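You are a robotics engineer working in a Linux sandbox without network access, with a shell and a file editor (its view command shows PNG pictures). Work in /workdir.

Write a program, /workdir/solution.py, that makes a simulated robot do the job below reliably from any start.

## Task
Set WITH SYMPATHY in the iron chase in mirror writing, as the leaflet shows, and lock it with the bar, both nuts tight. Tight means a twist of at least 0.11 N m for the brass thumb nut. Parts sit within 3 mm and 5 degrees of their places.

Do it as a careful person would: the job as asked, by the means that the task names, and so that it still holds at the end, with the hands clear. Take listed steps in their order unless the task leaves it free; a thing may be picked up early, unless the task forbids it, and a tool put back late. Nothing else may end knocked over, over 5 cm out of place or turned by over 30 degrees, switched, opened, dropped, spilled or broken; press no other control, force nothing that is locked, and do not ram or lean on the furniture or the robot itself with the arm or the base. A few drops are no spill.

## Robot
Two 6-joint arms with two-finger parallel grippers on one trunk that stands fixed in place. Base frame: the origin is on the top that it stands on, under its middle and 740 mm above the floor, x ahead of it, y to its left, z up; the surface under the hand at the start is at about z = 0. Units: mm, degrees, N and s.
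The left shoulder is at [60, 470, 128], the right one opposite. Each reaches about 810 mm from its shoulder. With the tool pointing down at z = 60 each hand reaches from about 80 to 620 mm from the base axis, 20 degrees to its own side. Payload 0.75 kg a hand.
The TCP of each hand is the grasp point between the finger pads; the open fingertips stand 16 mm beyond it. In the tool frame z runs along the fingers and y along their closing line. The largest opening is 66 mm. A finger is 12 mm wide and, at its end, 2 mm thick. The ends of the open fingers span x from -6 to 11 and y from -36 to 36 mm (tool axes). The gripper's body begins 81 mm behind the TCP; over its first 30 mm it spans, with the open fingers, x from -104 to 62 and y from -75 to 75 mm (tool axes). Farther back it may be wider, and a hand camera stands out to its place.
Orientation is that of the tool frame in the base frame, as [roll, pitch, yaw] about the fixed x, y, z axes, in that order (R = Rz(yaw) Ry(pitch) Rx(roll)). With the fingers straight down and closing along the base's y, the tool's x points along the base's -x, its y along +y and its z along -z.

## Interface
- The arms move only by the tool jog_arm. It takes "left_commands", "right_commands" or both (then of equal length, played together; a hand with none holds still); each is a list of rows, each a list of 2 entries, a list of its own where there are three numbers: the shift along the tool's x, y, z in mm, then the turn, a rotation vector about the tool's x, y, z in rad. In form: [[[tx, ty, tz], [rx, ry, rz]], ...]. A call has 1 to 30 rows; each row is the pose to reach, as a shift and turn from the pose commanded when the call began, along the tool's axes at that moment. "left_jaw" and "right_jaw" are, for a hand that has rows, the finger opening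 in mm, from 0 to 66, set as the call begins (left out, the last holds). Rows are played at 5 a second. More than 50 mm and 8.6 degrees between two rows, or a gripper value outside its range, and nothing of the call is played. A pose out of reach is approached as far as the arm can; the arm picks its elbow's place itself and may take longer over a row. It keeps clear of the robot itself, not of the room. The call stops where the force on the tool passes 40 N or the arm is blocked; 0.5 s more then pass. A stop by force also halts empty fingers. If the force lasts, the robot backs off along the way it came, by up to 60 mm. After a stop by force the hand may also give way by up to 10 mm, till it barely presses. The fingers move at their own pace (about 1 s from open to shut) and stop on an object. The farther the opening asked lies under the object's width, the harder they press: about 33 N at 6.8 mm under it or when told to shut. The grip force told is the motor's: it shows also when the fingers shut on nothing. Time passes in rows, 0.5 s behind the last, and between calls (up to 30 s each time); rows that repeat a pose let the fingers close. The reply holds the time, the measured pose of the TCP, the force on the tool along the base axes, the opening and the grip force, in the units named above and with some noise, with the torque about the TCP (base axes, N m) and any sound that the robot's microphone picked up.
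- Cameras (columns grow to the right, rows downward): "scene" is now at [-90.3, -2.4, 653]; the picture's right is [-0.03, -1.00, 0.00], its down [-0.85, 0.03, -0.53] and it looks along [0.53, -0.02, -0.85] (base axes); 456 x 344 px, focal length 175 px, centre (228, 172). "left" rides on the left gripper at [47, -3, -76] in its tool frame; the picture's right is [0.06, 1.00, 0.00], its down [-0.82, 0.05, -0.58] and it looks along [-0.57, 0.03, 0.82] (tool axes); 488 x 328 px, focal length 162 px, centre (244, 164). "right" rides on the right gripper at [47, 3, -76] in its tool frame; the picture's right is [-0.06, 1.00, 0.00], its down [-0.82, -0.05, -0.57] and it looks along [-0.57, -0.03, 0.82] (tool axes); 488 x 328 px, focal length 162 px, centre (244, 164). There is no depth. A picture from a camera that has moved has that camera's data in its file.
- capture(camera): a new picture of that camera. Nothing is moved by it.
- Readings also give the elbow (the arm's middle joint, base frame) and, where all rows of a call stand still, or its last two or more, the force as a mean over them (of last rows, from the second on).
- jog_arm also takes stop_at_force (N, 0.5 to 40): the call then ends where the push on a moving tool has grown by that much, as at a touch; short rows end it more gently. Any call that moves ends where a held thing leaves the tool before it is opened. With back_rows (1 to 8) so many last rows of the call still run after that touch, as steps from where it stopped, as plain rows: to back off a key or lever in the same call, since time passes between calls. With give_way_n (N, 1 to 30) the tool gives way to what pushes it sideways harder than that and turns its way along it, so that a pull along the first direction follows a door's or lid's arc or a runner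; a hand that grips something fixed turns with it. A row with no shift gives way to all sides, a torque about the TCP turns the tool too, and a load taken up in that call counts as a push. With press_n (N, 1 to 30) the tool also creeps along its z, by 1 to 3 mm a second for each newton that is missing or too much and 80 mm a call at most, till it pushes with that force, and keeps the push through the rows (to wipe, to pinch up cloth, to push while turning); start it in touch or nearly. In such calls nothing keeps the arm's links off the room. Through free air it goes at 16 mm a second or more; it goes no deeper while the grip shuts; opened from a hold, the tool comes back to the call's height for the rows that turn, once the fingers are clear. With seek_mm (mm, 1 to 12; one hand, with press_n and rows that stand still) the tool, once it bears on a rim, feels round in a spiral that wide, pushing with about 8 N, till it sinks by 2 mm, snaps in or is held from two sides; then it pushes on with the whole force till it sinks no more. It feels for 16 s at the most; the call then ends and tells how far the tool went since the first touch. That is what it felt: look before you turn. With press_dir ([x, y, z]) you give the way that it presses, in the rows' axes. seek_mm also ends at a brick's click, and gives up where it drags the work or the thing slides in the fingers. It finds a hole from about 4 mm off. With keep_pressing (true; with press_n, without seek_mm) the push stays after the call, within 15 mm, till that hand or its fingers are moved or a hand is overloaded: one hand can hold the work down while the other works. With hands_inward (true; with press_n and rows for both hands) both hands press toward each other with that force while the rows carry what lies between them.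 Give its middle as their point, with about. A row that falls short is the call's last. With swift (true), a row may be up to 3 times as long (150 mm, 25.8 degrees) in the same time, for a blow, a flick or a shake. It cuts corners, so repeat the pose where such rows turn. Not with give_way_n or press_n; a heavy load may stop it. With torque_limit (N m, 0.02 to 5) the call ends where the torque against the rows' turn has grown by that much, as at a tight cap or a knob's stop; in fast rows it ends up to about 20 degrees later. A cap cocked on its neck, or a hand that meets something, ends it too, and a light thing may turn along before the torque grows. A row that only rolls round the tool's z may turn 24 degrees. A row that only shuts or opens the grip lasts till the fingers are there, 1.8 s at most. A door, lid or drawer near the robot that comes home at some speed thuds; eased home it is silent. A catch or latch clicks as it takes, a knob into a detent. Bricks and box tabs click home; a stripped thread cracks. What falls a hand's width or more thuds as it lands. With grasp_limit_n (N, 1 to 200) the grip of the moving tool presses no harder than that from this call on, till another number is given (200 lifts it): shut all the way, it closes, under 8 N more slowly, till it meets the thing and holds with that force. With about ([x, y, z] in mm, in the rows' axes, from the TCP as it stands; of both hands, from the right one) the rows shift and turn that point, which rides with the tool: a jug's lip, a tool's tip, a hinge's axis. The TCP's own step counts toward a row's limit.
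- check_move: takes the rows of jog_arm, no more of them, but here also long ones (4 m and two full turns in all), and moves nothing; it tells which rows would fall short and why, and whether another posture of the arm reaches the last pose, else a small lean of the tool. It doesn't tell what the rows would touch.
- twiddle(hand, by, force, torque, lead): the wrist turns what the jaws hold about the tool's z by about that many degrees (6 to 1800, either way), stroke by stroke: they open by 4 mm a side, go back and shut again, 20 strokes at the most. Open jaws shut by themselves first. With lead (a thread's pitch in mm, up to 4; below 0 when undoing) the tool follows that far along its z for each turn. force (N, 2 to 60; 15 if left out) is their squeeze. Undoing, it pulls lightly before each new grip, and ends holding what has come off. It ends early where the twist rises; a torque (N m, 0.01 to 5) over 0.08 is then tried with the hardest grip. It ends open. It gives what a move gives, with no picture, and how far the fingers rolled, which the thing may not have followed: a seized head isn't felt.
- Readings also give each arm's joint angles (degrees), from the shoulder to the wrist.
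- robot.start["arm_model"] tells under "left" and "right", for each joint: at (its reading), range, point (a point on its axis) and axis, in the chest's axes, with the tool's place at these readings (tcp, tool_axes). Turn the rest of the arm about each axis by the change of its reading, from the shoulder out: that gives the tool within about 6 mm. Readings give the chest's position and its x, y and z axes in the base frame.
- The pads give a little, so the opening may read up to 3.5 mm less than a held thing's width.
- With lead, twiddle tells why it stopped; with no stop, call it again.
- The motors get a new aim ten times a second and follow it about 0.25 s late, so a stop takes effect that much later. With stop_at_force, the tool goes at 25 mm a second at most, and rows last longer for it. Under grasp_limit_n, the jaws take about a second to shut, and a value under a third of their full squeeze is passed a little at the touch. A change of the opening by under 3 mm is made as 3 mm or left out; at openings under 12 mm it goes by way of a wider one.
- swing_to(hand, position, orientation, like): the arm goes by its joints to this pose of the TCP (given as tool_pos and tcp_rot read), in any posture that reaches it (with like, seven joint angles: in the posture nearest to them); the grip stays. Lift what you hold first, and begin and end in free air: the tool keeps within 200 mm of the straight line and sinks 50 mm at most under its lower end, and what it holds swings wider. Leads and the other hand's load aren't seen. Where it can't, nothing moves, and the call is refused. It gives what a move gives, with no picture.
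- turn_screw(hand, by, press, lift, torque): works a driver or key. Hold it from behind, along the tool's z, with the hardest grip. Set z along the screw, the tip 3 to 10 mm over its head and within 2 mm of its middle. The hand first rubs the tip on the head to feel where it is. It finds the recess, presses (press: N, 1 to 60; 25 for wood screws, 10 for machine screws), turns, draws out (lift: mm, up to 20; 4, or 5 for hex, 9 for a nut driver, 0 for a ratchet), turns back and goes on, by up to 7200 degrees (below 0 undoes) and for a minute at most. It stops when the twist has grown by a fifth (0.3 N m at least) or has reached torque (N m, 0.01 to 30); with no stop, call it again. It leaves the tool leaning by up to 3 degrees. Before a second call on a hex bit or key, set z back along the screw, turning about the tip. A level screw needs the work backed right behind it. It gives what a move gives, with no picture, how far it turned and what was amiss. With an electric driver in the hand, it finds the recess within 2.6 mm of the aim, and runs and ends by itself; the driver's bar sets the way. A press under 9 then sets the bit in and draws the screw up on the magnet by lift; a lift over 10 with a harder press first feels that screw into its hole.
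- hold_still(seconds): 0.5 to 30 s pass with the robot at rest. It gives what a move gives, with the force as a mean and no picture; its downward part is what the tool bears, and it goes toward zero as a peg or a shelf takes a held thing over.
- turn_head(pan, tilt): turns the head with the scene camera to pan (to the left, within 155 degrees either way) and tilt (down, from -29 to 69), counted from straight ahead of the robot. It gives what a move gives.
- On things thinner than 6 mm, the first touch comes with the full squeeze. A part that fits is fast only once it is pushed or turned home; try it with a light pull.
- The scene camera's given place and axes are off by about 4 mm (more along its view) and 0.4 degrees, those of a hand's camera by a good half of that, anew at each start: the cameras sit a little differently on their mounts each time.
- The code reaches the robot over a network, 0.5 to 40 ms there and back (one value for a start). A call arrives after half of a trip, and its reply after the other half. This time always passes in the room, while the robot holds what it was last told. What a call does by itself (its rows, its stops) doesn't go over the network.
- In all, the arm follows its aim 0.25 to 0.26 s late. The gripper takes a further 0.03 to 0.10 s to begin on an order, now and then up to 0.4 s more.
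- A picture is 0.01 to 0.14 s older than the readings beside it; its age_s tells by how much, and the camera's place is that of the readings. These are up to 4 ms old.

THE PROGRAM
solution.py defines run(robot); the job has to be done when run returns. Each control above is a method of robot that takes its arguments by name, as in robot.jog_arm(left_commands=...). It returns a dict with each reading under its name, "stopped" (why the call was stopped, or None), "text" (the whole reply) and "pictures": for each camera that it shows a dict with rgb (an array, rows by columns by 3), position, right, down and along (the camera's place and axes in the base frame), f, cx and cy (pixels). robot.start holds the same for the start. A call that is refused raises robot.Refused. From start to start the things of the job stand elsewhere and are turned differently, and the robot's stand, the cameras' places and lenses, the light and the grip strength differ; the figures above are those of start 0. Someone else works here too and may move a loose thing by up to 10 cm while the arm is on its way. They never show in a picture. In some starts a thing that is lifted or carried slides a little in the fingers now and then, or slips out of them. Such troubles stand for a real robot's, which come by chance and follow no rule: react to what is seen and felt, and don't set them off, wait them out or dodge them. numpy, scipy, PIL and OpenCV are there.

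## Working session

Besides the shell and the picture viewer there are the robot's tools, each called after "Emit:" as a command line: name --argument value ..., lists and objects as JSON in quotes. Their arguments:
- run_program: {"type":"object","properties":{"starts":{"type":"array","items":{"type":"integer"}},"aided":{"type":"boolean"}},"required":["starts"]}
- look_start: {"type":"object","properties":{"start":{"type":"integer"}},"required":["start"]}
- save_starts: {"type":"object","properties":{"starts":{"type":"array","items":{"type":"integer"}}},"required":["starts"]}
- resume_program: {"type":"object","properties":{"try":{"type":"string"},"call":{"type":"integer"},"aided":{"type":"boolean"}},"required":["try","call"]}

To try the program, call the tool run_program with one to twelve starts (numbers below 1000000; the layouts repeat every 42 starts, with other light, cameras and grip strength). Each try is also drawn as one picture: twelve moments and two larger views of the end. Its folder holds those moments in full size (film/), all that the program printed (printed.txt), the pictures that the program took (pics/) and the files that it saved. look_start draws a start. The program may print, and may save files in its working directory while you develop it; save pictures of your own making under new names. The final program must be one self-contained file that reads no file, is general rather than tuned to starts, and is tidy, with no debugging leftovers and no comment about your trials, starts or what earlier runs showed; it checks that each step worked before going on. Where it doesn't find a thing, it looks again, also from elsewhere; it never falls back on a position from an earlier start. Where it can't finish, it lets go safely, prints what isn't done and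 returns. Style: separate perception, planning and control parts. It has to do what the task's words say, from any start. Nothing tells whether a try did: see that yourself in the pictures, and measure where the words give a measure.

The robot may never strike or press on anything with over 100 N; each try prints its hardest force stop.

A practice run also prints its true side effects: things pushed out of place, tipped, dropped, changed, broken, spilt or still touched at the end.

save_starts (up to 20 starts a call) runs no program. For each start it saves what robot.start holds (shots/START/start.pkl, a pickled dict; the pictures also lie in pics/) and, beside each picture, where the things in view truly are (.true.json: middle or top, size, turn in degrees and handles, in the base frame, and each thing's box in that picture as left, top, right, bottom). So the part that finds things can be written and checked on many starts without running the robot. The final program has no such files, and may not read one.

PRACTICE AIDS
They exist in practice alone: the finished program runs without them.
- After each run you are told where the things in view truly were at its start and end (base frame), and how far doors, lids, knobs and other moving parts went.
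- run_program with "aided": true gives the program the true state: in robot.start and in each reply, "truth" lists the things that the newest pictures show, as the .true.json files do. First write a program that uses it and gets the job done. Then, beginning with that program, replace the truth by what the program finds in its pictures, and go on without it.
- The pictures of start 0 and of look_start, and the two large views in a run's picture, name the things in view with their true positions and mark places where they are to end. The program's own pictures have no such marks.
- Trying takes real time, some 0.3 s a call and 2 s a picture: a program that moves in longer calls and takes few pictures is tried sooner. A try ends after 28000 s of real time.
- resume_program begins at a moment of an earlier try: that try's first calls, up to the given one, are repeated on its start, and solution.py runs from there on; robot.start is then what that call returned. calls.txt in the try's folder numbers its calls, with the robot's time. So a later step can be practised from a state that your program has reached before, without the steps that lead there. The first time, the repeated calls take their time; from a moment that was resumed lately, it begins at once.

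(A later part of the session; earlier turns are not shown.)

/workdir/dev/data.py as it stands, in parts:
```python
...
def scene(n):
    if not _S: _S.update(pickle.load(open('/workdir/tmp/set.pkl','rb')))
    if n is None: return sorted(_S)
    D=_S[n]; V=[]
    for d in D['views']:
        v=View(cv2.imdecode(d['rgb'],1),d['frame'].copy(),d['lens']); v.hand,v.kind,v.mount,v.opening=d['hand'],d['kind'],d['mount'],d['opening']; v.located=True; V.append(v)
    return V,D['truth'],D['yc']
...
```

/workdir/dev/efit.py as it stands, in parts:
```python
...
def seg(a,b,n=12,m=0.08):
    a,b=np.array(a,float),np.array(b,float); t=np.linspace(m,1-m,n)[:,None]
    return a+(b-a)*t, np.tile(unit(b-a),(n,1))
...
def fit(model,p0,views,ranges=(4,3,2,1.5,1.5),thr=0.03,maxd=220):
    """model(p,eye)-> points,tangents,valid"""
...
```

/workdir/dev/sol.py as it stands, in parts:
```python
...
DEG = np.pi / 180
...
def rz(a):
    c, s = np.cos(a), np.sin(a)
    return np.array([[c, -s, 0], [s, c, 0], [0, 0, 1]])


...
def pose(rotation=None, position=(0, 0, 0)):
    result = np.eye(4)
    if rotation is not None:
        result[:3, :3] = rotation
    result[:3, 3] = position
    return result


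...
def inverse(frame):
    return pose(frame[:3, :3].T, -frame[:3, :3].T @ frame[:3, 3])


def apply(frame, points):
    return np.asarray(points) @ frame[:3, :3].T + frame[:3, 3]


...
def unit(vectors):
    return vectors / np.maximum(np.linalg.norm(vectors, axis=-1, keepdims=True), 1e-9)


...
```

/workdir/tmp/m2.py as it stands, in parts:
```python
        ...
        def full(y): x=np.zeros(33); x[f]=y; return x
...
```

View /workdir/tmp/m.png

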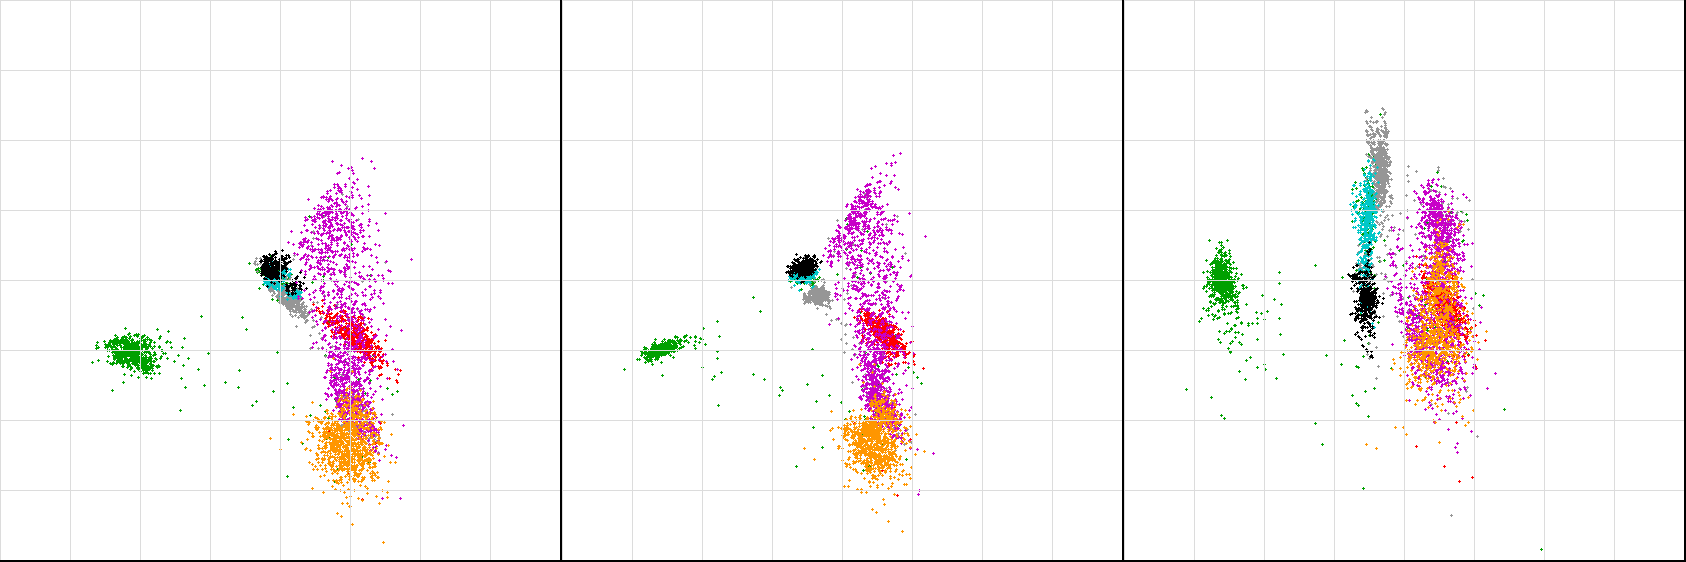

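```bash
cd /workdir
cat > tmp/t1.py <<'E'
import sys; sys.path.insert(0,'dev')
from efit import *
def box(p,eye,z0):
    x,y,yaw,w,d,h=p; F=pose(rz(yaw/30),(x,y,z0+h/2)); H=np.array([w,d,h])/2; e=apply(inverse(F),eye); out=[]
    for ax in range(3):
        i,j=(ax+1)%3,(ax+2)%3
        for s in (1,-1):
            for t in (1,-1):
                a=np.zeros(3); a[i]=s*H[i]; a[j]=t*H[j]; b=a.copy(); a[ax]=-H[ax]; b[ax]=H[ax]
                n=unit(e-(a+b)/2); c1,c2=n[i]*s,n[j]*t
                ok=(max(c1,c2)>.15) and abs(c1)>.15 and abs(c2)>.15
                P,T=seg(apply(F,a),apply(F,b),7,.12); out.append((P,T,np.full(7,ok)))
    return [np.concatenate(x) for x in zip(*out)]
res={}; out=[]
for n in scene(None):
    V,T,yc=scene(n)
    for t in T:
        if t['tilt'] or 'chase' in t['name']: continue
        c=t['centre']; z0=t['foot_top_z'][0]
        W=[v for v in V if np.linalg.norm(v.frame[:3,3]-c)<230 and (c-v.frame[:3,3])@v.frame[:3,2]>30]
        if z0 not in (0,11) or len(W)<2: continue
        strip='strip' in t['name']
        p,sd,m,k=fit(lambda p,e:box(p,e,z0),[c[0],c[1],t['yaw']*DEG*30,t['size'][0],t['size'][1],13 if strip else 20.5],W,(2,1.5,1.5),maxd=230)
        if k>70 and sd[3:].max()<.4: res.setdefault(t['name'],[]).append(np.r_[p[3:],p[:2]-c[:2],(p[2]/30/DEG-t['yaw'])]); out.append((n,t['name'],p,z0))
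for k,r in res.items(): r=np.array(r); print(k,len(r),np.median(r,0),r.std(0))
pickle.dump(out,open('tmp/boxes.pkl','wb'))
E
time python3 tmp/t1.py
```

```text
butterfly block 10 [44.39 29.93 20.68  0.2   0.24 -0.16] [0.28 2.64 0.46 0.21 1.31 0.41]
letter w block 5 [28.91 29.61 20.68  0.09  0.32 -0.34] [0.21 0.21 0.34 0.13 0.08 0.5 ]
letter i block 9 [11.7  29.74 20.52 -0.1   0.2   0.19] [0.57 0.19 0.23 0.17 0.27 0.67]
letter t block 15 [18.88 29.78 20.64 -0.15  0.15  0.11] [0.27 0.49 0.22 0.19 0.18 0.53]
letter h block 14 [21.94 29.88 20.87  0.27  0.16  0.24] [0.35 0.25 0.28 0.26 0.12 0.53]
letter s block 8 [17.9  29.81 20.63  0.19  0.21 -0.25] [0.31 0.33 0.41 0.06 0.14 0.45]
letter y block 15 [20.85 29.79 20.62  0.1   0.23  0.16] [0.22 0.28 0.26 0.15 0.1  0.41]
letter m block 11 [26.99 29.76 20.66  0.2   0.12 -0.05] [0.31 0.18 0.11 0.22 0.11 0.41]
letter a block 5 [22.85 29.82 20.45  0.29  0.36 -0.08] [0.23 0.48 0.12 0.08 0.2  0.48]
spacing strip 6 [170.26  13.38  12.57   0.07   0.1   -0.07] [0.86 0.19 0.47 0.44 0.13 0.29]
letter p block 3 [19.54 29.72 20.81  0.21  0.31 -0.42] [0.04 0.41 0.29 0.17 0.25 0.44]
real	0m53.321s
user	0m53.297s
sys	0m0.249s
```

View /workdir/tmp/m.png

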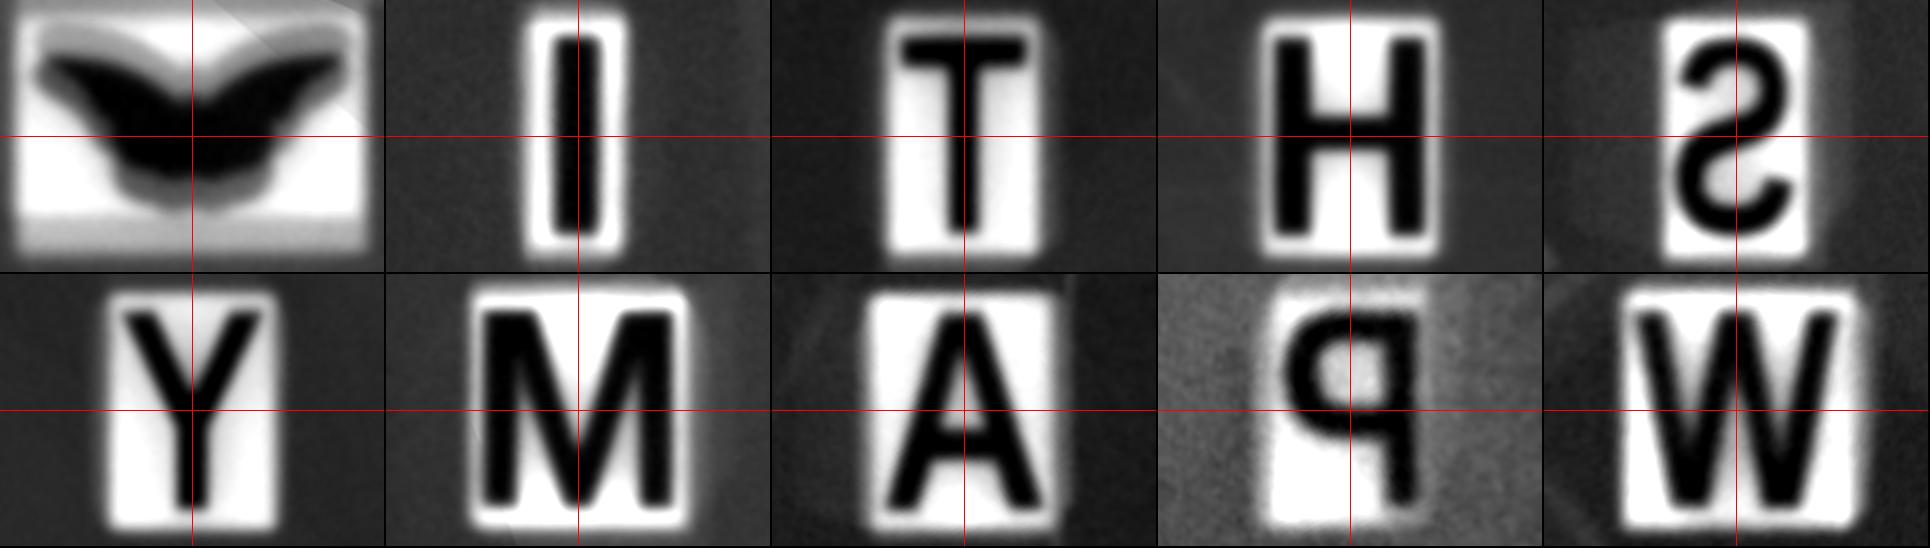

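```bash
cd /workdir; ls -la . src dev tmp runs; wc -l src/* dev/*
```

```text
.:
total 76
drwxr-xr-x  9 agent agent  4096 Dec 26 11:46 .
drwxr-xr-x 22 root  root   4096 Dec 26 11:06 ..
drwxr-xr-x  3 agent agent  4096 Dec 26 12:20 dev
drwxr-xr-x  2 agent agent  4096 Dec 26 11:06 pics
drwxr-xr-x 29 agent agent  4096 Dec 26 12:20 runs
drwxr-xr-x 62 agent agent  4096 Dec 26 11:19 shots
-rw-r--r--  1 agent agent 28913 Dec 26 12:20 solution.py
drwxr-xr-x  2 agent agent  4096 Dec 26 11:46 src
drwxr-xr-x  3 agent agent  4096 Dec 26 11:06 start0
drwxr-xr-x  2 agent agent  4096 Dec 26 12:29 tmp

dev:
total 104
drwxr-xr-x 3 agent agent  4096 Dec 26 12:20 .
drwxr-xr-x 9 agent agent  4096 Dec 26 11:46 ..
drwxr-xr-x 2 agent agent  4096 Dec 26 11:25 __pycache__
-rw-r--r-- 1 agent agent  4562 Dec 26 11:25 base.py
-rwxr-xr-x 1 agent agent   313 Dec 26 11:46 build.sh
-rw-r--r-- 1 agent agent  2421 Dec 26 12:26 data.py
-rw-r--r-- 1 agent agent   245 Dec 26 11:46 devhead.py
-rw-r--r-- 1 agent agent  2242 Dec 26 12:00 efit.py
-rw-r--r-- 1 agent agent  4308 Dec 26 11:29 grid.py
-rw-r--r-- 1 agent agent  1118 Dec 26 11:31 plot.py
-rw-r--r-- 1 agent agent 25940 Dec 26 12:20 sol.py
-rw-r--r-- 1 agent agent  2131 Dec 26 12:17 x_bar0.py
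-rw-r--r-- 1 agent agent  1870 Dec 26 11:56 x_close.py
-rw-r--r-- 1 agent agent   935 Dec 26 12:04 x_fine.py
-rw-r--r-- 1 agent agent  1184 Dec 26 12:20 x_nut0.py
-rw-r--r-- 1 agent agent  1088 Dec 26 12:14 x_push.py
-rw-r--r-- 1 agent agent  3409 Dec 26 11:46 x_survey.py
-rw-r--r-- 1 agent agent  1544 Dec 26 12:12 xlib.py

runs:
total 116
drwxr-xr-x 29 agent agent 4096 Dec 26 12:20 .
drwxr-xr-x  9 agent agent 4096 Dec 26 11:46 ..
drwxr-xr-x  3 agent agent 4096 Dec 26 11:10 002_start1
drwxr-xr-x  4 agent agent 4096 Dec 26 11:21 005_start0
drwxr-xr-x  4 agent agent 4096 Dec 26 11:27 006_start0
drwxr-xr-x  4 agent agent 4096 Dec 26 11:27 006_start1
drwxr-xr-x  4 agent agent 4096 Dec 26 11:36 007_start2
drwxr-xr-x  4 agent agent 4096 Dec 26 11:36 007_start3
drwxr-xr-x  4 agent agent 4096 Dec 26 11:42 008_start11
drwxr-xr-x  4 agent agent 4096 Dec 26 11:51 009_start0
drwxr-xr-x  4 agent agent 4096 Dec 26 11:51 009_start13
drwxr-xr-x  4 agent agent 4096 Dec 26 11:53 010_start15
drwxr-xr-x  4 agent agent 4096 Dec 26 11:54 010_start19
drwxr-xr-x  4 agent agent 4096 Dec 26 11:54 010_start25
drwxr-xr-x  4 agent agent 4096 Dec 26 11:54 010_start3
drwxr-xr-x  4 agent agent 4096 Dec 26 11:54 010_start36
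drwxr-xr-x  4 agent agent 4096 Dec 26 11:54 010_start37
drwxr-xr-x  4 agent agent 4096 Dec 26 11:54 010_start38
drwxr-xr-x  4 agent agent 4096 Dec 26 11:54 010_start41
drwxr-xr-x  4 agent agent 4096 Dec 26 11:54 010_start7
drwxr-xr-x  4 agent agent 4096 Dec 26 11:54 010_start9
drwxr-xr-x  4 agent agent 4096 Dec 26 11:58 011_start11
drwxr-xr-x  4 agent agent 4096 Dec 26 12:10 012_start0
drwxr-xr-x  4 agent agent 4096 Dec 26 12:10 012_start37
drwxr-xr-x  4 agent agent 4096 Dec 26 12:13 013_start11
drwxr-xr-x  4 agent agent 4096 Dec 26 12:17 014_start11
drwxr-xr-x  4 agent agent 4096 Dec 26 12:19 015_start11
drwxr-xr-x  4 agent agent 4096 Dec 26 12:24 016_start11
drwxr-xr-x  4 agent agent 4096 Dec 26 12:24 016_start53

src:
total 40
drwxr-xr-x 2 agent agent  4096 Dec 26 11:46 .
drwxr-xr-x 9 agent agent  4096 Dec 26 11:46 ..
-rw-r--r-- 1 agent agent  2559 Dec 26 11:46 10_geometry.py
-rw-r--r-- 1 agent agent 13880 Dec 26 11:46 30_camera.py
-rw-r--r-- 1 agent agent  2662 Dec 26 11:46 50_chain.py
-rw-r--r-- 1 agent agent  6839 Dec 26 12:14 70_arm.py

tmp:
total 439500
drwxr-xr-x 2 agent agent     4096 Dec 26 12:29 .
drwxr-xr-x 9 agent agent     4096 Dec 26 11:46 ..
-rw-r--r-- 1 agent agent 77044616 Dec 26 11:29 006_start0.pkl
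-rw-r--r-- 1 agent agent 77046926 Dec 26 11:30 006_start0b.pkl
-rw-r--r-- 1 agent agent 77920188 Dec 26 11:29 006_start1.pkl
-rw-r--r-- 1 agent agent 77922498 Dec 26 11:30 006_start1b.pkl
-rw-r--r-- 1 agent agent    52018 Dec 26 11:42 a.png
-rw-r--r-- 1 agent agent    11135 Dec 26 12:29 boxes.pkl
-rw-r--r-- 1 agent agent     2696 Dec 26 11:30 e.py
-rw-r--r-- 1 agent agent     1022 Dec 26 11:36 f.py
-rw-r--r-- 1 agent agent      919 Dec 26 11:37 f2.py
-rw-r--r-- 1 agent agent      744 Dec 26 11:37 f3.py
-rw-r--r-- 1 agent agent     2064 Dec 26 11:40 f4.py
-rw-r--r-- 1 agent agent      514 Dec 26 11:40 f5.py
-rw-r--r-- 1 agent agent     1147 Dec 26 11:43 f6.py
-rw-r--r-- 1 agent agent 42285634 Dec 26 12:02 fingers.pkl
-rw-r--r-- 1 agent agent      709 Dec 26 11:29 g.py
-rw-r--r-- 1 agent agent  8356593 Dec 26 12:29 glyph0.pkl
-rw-r--r-- 1 agent agent     1347 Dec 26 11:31 j.py
-rw-r--r-- 1 agent agent     1191 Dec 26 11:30 k.py
-rw-r--r-- 1 agent agent  1595131 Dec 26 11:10 left.png
-rw-r--r-- 1 agent agent   870736 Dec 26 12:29 m.png
-rw-r--r-- 1 agent agent     1600 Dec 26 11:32 m.py
-rw-r--r-- 1 agent agent   129345 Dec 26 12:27 m0.png
-rw-r--r-- 1 agent agent   117673 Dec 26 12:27 m1.png
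-rw-r--r-- 1 agent agent  1013103 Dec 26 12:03 m2.png
-rw-r--r-- 1 agent agent     2065 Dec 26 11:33 m2.py
-rw-r--r-- 1 agent agent  3122329 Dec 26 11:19 m3.png
-rw-r--r-- 1 agent agent      430 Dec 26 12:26 mk.py
-rw-r--r-- 1 agent agent      776 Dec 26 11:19 mont.py
-rw-r--r-- 1 agent agent      820 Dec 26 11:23 o.py
-rw-r--r-- 1 agent agent     1444 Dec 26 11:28 r.py
-rw-r--r-- 1 agent agent  1255173 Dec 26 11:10 right.png
-rw-r--r-- 1 agent agent  1356236 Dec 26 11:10 scene.png
-rw-r--r-- 1 agent agent 79808067 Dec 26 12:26 set.pkl
-rw-r--r-- 1 agent agent      508 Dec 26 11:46 t.py
-rw-r--r-- 1 agent agent     1225 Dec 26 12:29 t1.py
-rw-r--r-- 1 agent agent      793 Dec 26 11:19 tr.py
-rw-r--r-- 1 agent agent      671 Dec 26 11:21 v.py
-rw-r--r-- 1 agent agent     2728 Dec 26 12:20 x.py
     97 src/10_geometry.py
    252 src/30_camera.py
     51 src/50_chain.py
    131 src/70_arm.py
      0 dev/__pycache__
     87 dev/base.py
      5 dev/build.sh
     42 dev/data.py
      9 dev/devhead.py
     39 dev/efit.py
     76 dev/grid.py
     14 dev/plot.py
    531 dev/sol.py
     25 dev/x_bar0.py
     34 dev/x_close.py
     18 dev/x_fine.py
     15 dev/x_nut0.py
     20 dev/x_push.py
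     48 dev/x_survey.py
     21 dev/xlib.py
   1515 totalwc: dev/__pycache__: Is a directory
```

```bash
cd /workdir; cat src/10_geometry.py src/30_camera.py; ls src
```

```text
"""Sets WITH SYMPATHY in the iron chase in mirror writing and locks it with the bar and both nuts.

All places are in the mat's frame: origin on the table under the mat's middle, x away from the robot,
z up; lengths in mm, angles in rad. The file has four parts: shapes, perception, planning and control.
"""
import itertools

import cv2
import numpy as np
from scipy import ndimage
from scipy.spatial.transform import Rotation

DEG = np.pi / 180
UP = np.array([0.0, 0.0, 1.0])


# ======================================================================================================
# Shapes
# ======================================================================================================

def rx(a):
    c, s = np.cos(a), np.sin(a)
    return np.array([[1, 0, 0], [0, c, -s], [0, s, c]])


def ry(a):
    c, s = np.cos(a), np.sin(a)
    return np.array([[c, 0, s], [0, 1, 0], [-s, 0, c]])


def rz(a):
    c, s = np.cos(a), np.sin(a)
    return np.array([[c, -s, 0], [s, c, 0], [0, 0, 1]])


def turn(vector):
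    return cv2.Rodrigues(np.array(vector, float))[0]


def turn_vector(rotation):
    return Rotation.from_matrix(rotation).as_rotvec()


def pose(rotation=None, position=(0, 0, 0)):
    result = np.eye(4)
    if rotation is not None:
        result[:3, :3] = rotation
    result[:3, 3] = position
    return result


def shift(x=0.0, y=0.0, z=0.0):
    return pose(position=(x, y, z))


def inverse(frame):
    return pose(frame[:3, :3].T, -frame[:3, :3].T @ frame[:3, 3])


def apply(frame, points):
    return np.asarray(points) @ frame[:3, :3].T + frame[:3, 3]


def nudged(frame, step):
    """The frame shifted by step[:3] and turned about its own origin by step[3:6], in outer axes."""
    return pose(turn(step[3:6]) @ frame[:3, :3], frame[:3, 3] + step[:3])


def difference(frame, other):
    """The step that nudges other into frame."""
    return np.r_[frame[:3, 3] - other[:3, 3], turn_vector(frame[:3, :3] @ other[:3, :3].T)]


def heading(frame):
    return np.arctan2(frame[1, 0], frame[0, 0])


def lean(frame):
    return np.arccos(np.clip(frame[2, 2], -1, 1))


def unit(vectors):
    return vectors / np.maximum(np.linalg.norm(vectors, axis=-1, keepdims=True), 1e-9)


def lattice(*axes):
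    return np.stack(np.meshgrid(*axes, indexing='ij'), -1).reshape(-1, len(axes))


def tool_down(yaw, tilt=0.0):
    """Tool axes with the fingers down and the camera looking along yaw; tilt leans the tips that way."""
    return rz(yaw) @ ry(np.pi - tilt)


MAT_HALF = np.array([139.0, 399.0])
MAT_TOP = 11.0
GRID_PITCH = 20.0


# ======================================================================================================
# Perception: cameras and the mat
# ======================================================================================================

def reported_pose(picture):
    left, _, right = np.linalg.svd(np.array([picture['right'], picture['down'], picture['along']]).T)
    return pose(left @ right, picture['position'])


class View:
    """A picture with its camera's pose and lens (focal length and centre)."""

    def __init__(self, rgb, frame, lens):
        self.rgb, self.frame, self.lens = rgb, frame, np.array(lens, float)
        smooth = cv2.GaussianBlur(rgb.astype(np.float32), (0, 0), 1.0) + 4
        red, green, blue = np.moveaxis(smooth, -1, 0)
        self.green = (green > 1.25 * red) & (green > 1.02 * blue) & (green > 25)
        self.pale = (smooth.min(-1) > 0.72 * smooth.max(-1)) & (green > 85)

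    def rays(self, pixels):
        flat = (pixels - self.lens[1:]) / self.lens[0]
        return np.concatenate([flat, np.ones(flat.shape[:-1] + (1,))], -1)

    def on_level(self, pixels, height):
        rays = self.rays(pixels) @ self.frame[:3, :3].T
        reach = (height - self.frame[2, 3]) / np.minimum(rays[..., 2], -1e-3)
        return self.frame[:3, 3] + rays * reach[..., None]

    def project(self, points):
        local = (points - self.frame[:3, 3]) @ self.frame[:3, :3]
        return self.lens[1:] + self.lens[0] * local[..., :2] / np.maximum(local[..., 2:], 1e-3)


def mat_misfit(view, mats, stride):
    """For each mat pose (x, y, yaw): how many pixels are green beside that mat or pale upon it."""
    rows, columns = np.mgrid[0:view.green.shape[0]:stride, 0:view.green.shape[1]:stride].reshape(2, -1)
    points = view.on_level(np.c_[columns, rows] + 0.5, MAT_TOP)
    near = np.linalg.norm(points - view.frame[:3, 3], axis=1) < 2.8 * view.frame[2, 3]
    green, pale = points[near & view.green[rows, columns]], points[near & view.pale[rows, columns]]

    def beyond(some, mat):
        return (np.abs((some[:, :2] - mat[:2]) @ rz(mat[2])[:2, :2]) - MAT_HALF).max(1, initial=-1e3)

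    return np.array([(beyond(green, mat) > 1).sum() + (beyond(pale, mat) < -1).sum() for mat in mats])


def find_mat(picture):
    """The mat's frame in the robot's base frame, from a scene picture; None if it isn't in view."""
    view = View(picture['rgb'], reported_pose(picture), (picture['f'], picture['cx'], picture['cy']))
    solid = cv2.morphologyEx(view.green.astype(np.uint8), cv2.MORPH_OPEN, np.ones((3, 3), np.uint8))
    labels, count = ndimage.label(ndimage.binary_dilation(solid, iterations=4))
    if count == 0:
        return None
    rows, columns = np.nonzero(solid * (labels == np.bincount(labels[solid > 0]).argmax()))
    if len(rows) < 2500:
        return None
    points = view.on_level(np.c_[columns, rows] + 0.5, MAT_TOP)[:, :2]
    corners = cv2.boxPoints(cv2.minAreaRect(points.astype(np.float32)))
    across = min(corners[1] - corners[0], corners[2] - corners[1], key=np.linalg.norm)
    mat = np.r_[corners.mean(0), np.arctan(across[1] / across[0])]
    for step in (32, 16, 8, 4, 2, 2, 1):
        choices = mat + lattice(*[(0, -1, 1)] * 3) * [step / 2, step, step / 800]
        mat = choices[mat_misfit(view, choices, 1).argmin()]
    return pose(rz(mat[2]), (mat[0], mat[1], 0))


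class GridFit:
    """Finds a hand camera's pose from the lines printed on the mat."""

    def __init__(self, view):
        self.view = view
        grey = view.rgb.astype(np.float32) @ np.float32([0.3, 0.5, 0.2])
        grey = np.log(cv2.GaussianBlur(grey, (0, 0), 1.1) + 4)
        gx, gy = cv2.Sobel(grey, -1, 1, 0) / 8, cv2.Sobel(grey, -1, 0, 1) / 8
        xx, yy, xy = (cv2.Sobel(grey, -1, *order) / 4 for order in ((2, 0), (0, 2), (1, 1)))
        ridge = np.maximum(np.hypot((xx - yy) / 2, xy) - (xx + yy) / 2, 0)
        angle = np.arctan2(cv2.GaussianBlur(-xy * ridge, (0, 0), 2),
                           cv2.GaussianBlur((yy - xx) / 2 * ridge, (0, 0), 2)) / 2
        nx, ny = np.cos(angle), np.sin(angle)
        crest = -(xx * nx * nx + 2 * xy * nx * ny + yy * ny * ny)
        offset = (gx * nx + gy * ny) / np.maximum(crest, 1e-6)
        inner = cv2.erode(view.green.astype(np.uint8), np.ones((9, 9), np.uint8))
        crest = (crest * inner * (np.abs(offset) < 0.6))[2:-2, 2:-2]
        rows, columns = np.nonzero(crest > 0.004)
        order = np.argsort(-crest[rows, columns])[:2000]
        self.weight = np.minimum(crest[rows, columns][order] / 0.03, 1)
        at = (rows[order] + 2, columns[order] + 2)
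        self.pixels = np.c_[at[1] + offset[at] * nx[at], at[0] + offset[at] * ny[at]] + 0.5
        self.tangents = np.c_[ny[at], -nx[at]]

    def _marks(self):
        """Each mark's ray, the axis that its line crosses, its place on that axis and its weight."""
        view = self.view
        points = view.on_level(self.pixels, MAT_TOP)
        along = np.abs(unit(view.on_level(self.pixels + self.tangents, MAT_TOP) - points))
        axis = (along[:, 0] > along[:, 1]).astype(int)
        near = np.linalg.norm(points - view.frame[:3, 3], axis=1) < 3.2 * (view.frame[2, 3] - MAT_TOP)
        weight = self.weight * near * (along.max(1) > 0.93)
        return view.rays(self.pixels), axis, points[np.arange(len(axis)), axis], weight

    def search(self, angle, depth):
        """Turns and lifts the camera, within these bounds, till the marks fall on a regular grid."""
        frame = self.view.frame
        rays, axis, _, weight = self._marks()
        rays = unit(rays) @ frame[:3, :3].T
        used = np.nonzero((weight > 0) & (rays[:, 2] < -0.45))[0][:600]
        rays, axis, weight = rays[used].astype(np.float32), axis[used], weight[used].astype(np.float32)
        height = frame[2, 3] - MAT_TOP
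        count = int(np.ceil(angle / (np.clip(200 / height, 0.8, 1.4) * DEG)))
        turns = lattice(*[np.linspace(-angle, angle, 2 * count + 1)] * 3)
        turns = Rotation.from_rotvec(turns[np.linalg.norm(turns, axis=1) <= 1.2 * angle]).as_matrix()
        turned = rays @ turns.astype(np.float32).transpose(0, 2, 1)
        slope = np.where(axis == 0, turned[..., 0], turned[..., 1]) / -turned[..., 2]
        families = np.c_[weight * (axis == 0), weight * (axis == 1)]
        lifts = np.linspace(-depth, depth, 2 * int(np.ceil(depth / 4)) + 1)
        scores = []
        for lift in lifts:
            phase = slope * np.float32((height + lift) * 2 * np.pi / GRID_PITCH)
            scores.append(np.hypot(np.cos(phase) @ families, np.sin(phase) @ families).sum(1))
        i, j = np.unravel_index(np.argmax(scores), (len(lifts), len(turns)))
        self.view.frame = pose(turns[j] @ frame[:3, :3], frame[:3, 3] + lifts[i] * UP)

    def choose_cell(self, expected, spread):
        """Slides the camera onto the grid; the mat's outline and the expected place say which cell."""
        _, axis, place, weight = self._marks()
        wave = -weight * np.exp(2j * np.pi * place / GRID_PITCH)
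        slide = np.array([-np.angle(wave[axis == k].sum()) for k in (0, 1)]) * GRID_PITCH / (2 * np.pi)
        slides = slide + lattice(*[(-GRID_PITCH, 0, GRID_PITCH)] * 2)
        cost = mat_misfit(self.view, np.c_[-slides, np.zeros(len(slides))], 4) / 4
        cost = cost + (((self.view.frame[:2, 3] + slides - expected[:2, 3]) / spread) ** 2).sum(1) / 2
        self.view.frame = shift(*slides[cost.argmin()]) @ self.view.frame

    def refine(self, expected, covariance):
        """Fits the pose. Returns the number of marks that fit and their information on pose and lens."""
        view, prior = self.view, np.linalg.inv(covariance)
        for width in (2.5, 1.5, 1.0, 0.7, 0.5, 0.5):
            rays, axis, place, weight = self._marks()
            rotation, origin, each = view.frame[:3, :3], view.frame[:3, 3], np.arange(len(axis))
            normal = np.zeros_like(rays)
            normal[each, axis] = origin[2] - MAT_TOP
            normal[:, 2] = (np.floor(place / GRID_PITCH) + 0.5) * GRID_PITCH - origin[axis]
            local, outer = normal @ rotation, rays @ rotation.T
            scale = view.lens[0] / np.hypot(local[:, 0], local[:, 1])
            error = scale * (local * rays).sum(1)
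            slopes = np.zeros((len(axis), 9))
            slopes[each, axis] = -outer[:, 2]
            slopes[:, 2] = outer[each, axis]
            slopes[:, 3:6] = np.cross(outer, normal)
            slopes[:, 6:] = -np.c_[(local[:, :2] * rays[:, :2]).sum(1), local[:, :2]] / view.lens[0]
            slopes *= scale[:, None]
            trust = weight / (1 + (error / width) ** 2) ** 2 / 0.6 ** 2
            information = slopes.T @ (slopes * trust[:, None])
            pull = prior @ difference(expected, view.frame) - slopes[:, :6].T @ (trust * error)
            view.frame = nudged(view.frame, np.linalg.solve(information[:6, :6] + prior, pull))
        fitting = (weight > 0) & (np.abs(error) < 0.7)
        share = weight[fitting].sum() / max(weight.sum(), 1e-9)
        count = min((fitting & (axis == 0)).sum(), (fitting & (axis == 1)).sum()) if share > 0.5 else 0
        lens_pull = -slopes[:, 6:].T @ (trust * error)
        return count, information, lens_pull


class Calibration:
    """Learns from hand pictures where an arm's tool and camera truly are for given joint readings."""

    OFFSETS, GAINS, BASE, MOUNT, LENS = slice(0, 6), slice(6, 12), slice(12, 18), slice(18, 24), slice(24, 27)
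    SPREAD = np.r_[np.array([1.2, 0.8, 0.8, 3, 2, 2.5]) * DEG, [0.003] * 6, [6, 6, 2], np.array([0.25, 0.25, 0.4]) * DEG,
                   [2.5] * 3, [0.25 * DEG] * 3, [1.2, 0.7, 0.7]]
    SCATTER = np.diag(np.r_[[0.4] * 3, [0.12 * DEG] * 3] ** 2)

    def __init__(self, chain, base, mount, lens, posture):
        self.chain, self.posture = chain, posture
        self.given_base, self.given_mount, self.given_lens = base @ shift(*chain.shoulder), mount, np.array(lens)
        self.values = np.zeros(len(self.SPREAD))
        self.covariance = np.diag(self.SPREAD ** 2)
        self.sightings = []
        self._unpack()

    def _unpack(self):
        self.shoulder = nudged(self.given_base, self.values[self.BASE])
        self.base = self.shoulder @ shift(*-self.chain.shoulder)
        self.mount = nudged(self.given_mount, self.values[self.MOUNT])
        self.lens = self.given_lens + self.values[self.LENS]

    def _true_joints(self, joints):
        return joints + self.values[self.OFFSETS] + self.values[self.GAINS] * (joints - self.posture)

    def tool(self, joints):
        return self.base @ self.chain.forward(self._true_joints(joints))

    def joints(self, tool):
        """The readings at which the tool truly has this pose; None if it is out of reach."""
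        true = self.chain.solve(inverse(self.base) @ tool)
        if true is None:
            return None
        gains = self.values[self.GAINS]
        return (true - self.values[self.OFFSETS] + gains * self.posture) / (1 + gains)

    def _camera(self, joints):
        """The camera's pose, and how it and the lens change with each of the values."""
        tool, axes, pivots = self.chain.links(self._true_joints(joints))
        tool, axes, pivots = self.base @ tool, axes @ self.base[:3, :3].T, apply(self.base, pivots)
        camera = tool @ self.mount
        slopes = np.zeros((9, len(self.values)))
        slopes[:6, self.OFFSETS] = np.c_[np.cross(axes, camera[:3, 3] - pivots), axes].T
        slopes[:6, self.GAINS] = slopes[:6, self.OFFSETS] * (joints - self.posture)
        slopes[:6, self.BASE] = np.eye(6)
        slopes[:3, 15:18] = np.cross(np.eye(3), camera[:3, 3] - self.shoulder[:3, 3]).T
        slopes[:6, self.MOUNT] = np.kron(np.eye(2), tool[:3, :3])
        slopes[6:, self.LENS] = np.eye(3)
        return camera, slopes

    def _solve(self):
        information = np.diag(self.SPREAD ** -2)
        pull = -information @ self.values
        for joints, frame, lens, weight in self.sightings:
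            camera, slopes = self._camera(joints)
            error = np.r_[difference(frame, camera), lens - self.lens]
            weighted = slopes.T @ weight / (1 + error @ weight @ error / 40)
            information, pull = information + weighted @ slopes, pull + weighted @ error
        self.covariance = np.linalg.inv(information)
        self.values = self.values + self.covariance @ pull
        self._unpack()

    def locate(self, picture, learn=True):
        """Makes a view of a hand picture, placed by the mat's grid where enough of that is seen."""
        joints = self.chain.solve(reported_pose(picture) @ inverse(self.given_mount))
        expected, slopes = self._camera(joints)
        covariance = (slopes @ self.covariance @ slopes.T)[:6, :6] + 2 * self.SCATTER
        spread = np.sqrt(np.diag(covariance))
        view = View(picture['rgb'], expected, self.lens)
        view.joints, view.located = joints, False
        grid = GridFit(view)
        if len(grid.pixels) < 100:
            return view
        if spread[3:].max() > 0.3 * DEG:
            grid.search(min(3.5 * spread[3:].max(), 8 * DEG), min(3.5 * spread[2], 24))
        grid.choose_cell(expected, spread[:2] + 1)
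        count, information, lens_pull = grid.refine(expected, 4 * covariance)
        error = difference(view.frame, expected)
        view.located = count >= 40 and error @ np.linalg.solve(covariance, error) < 70
        if not view.located:
            view.frame = expected
        elif learn and count >= 100:
            measured = np.linalg.inv(information + np.diag([1e-3] * 6 + [0.02] * 3))
            step = measured[:, 6:] @ lens_pull
            measured[:6, :6] += self.SCATTER
            self.sightings.append((joints, nudged(view.frame, step), view.lens + step[6:], np.linalg.inv(measured)))
            for _ in range(6 if len(self.sightings) < 6 else 1):
                self._solve()
        return view
10_geometry.py
30_camera.py
50_chain.py
70_arm.py
```

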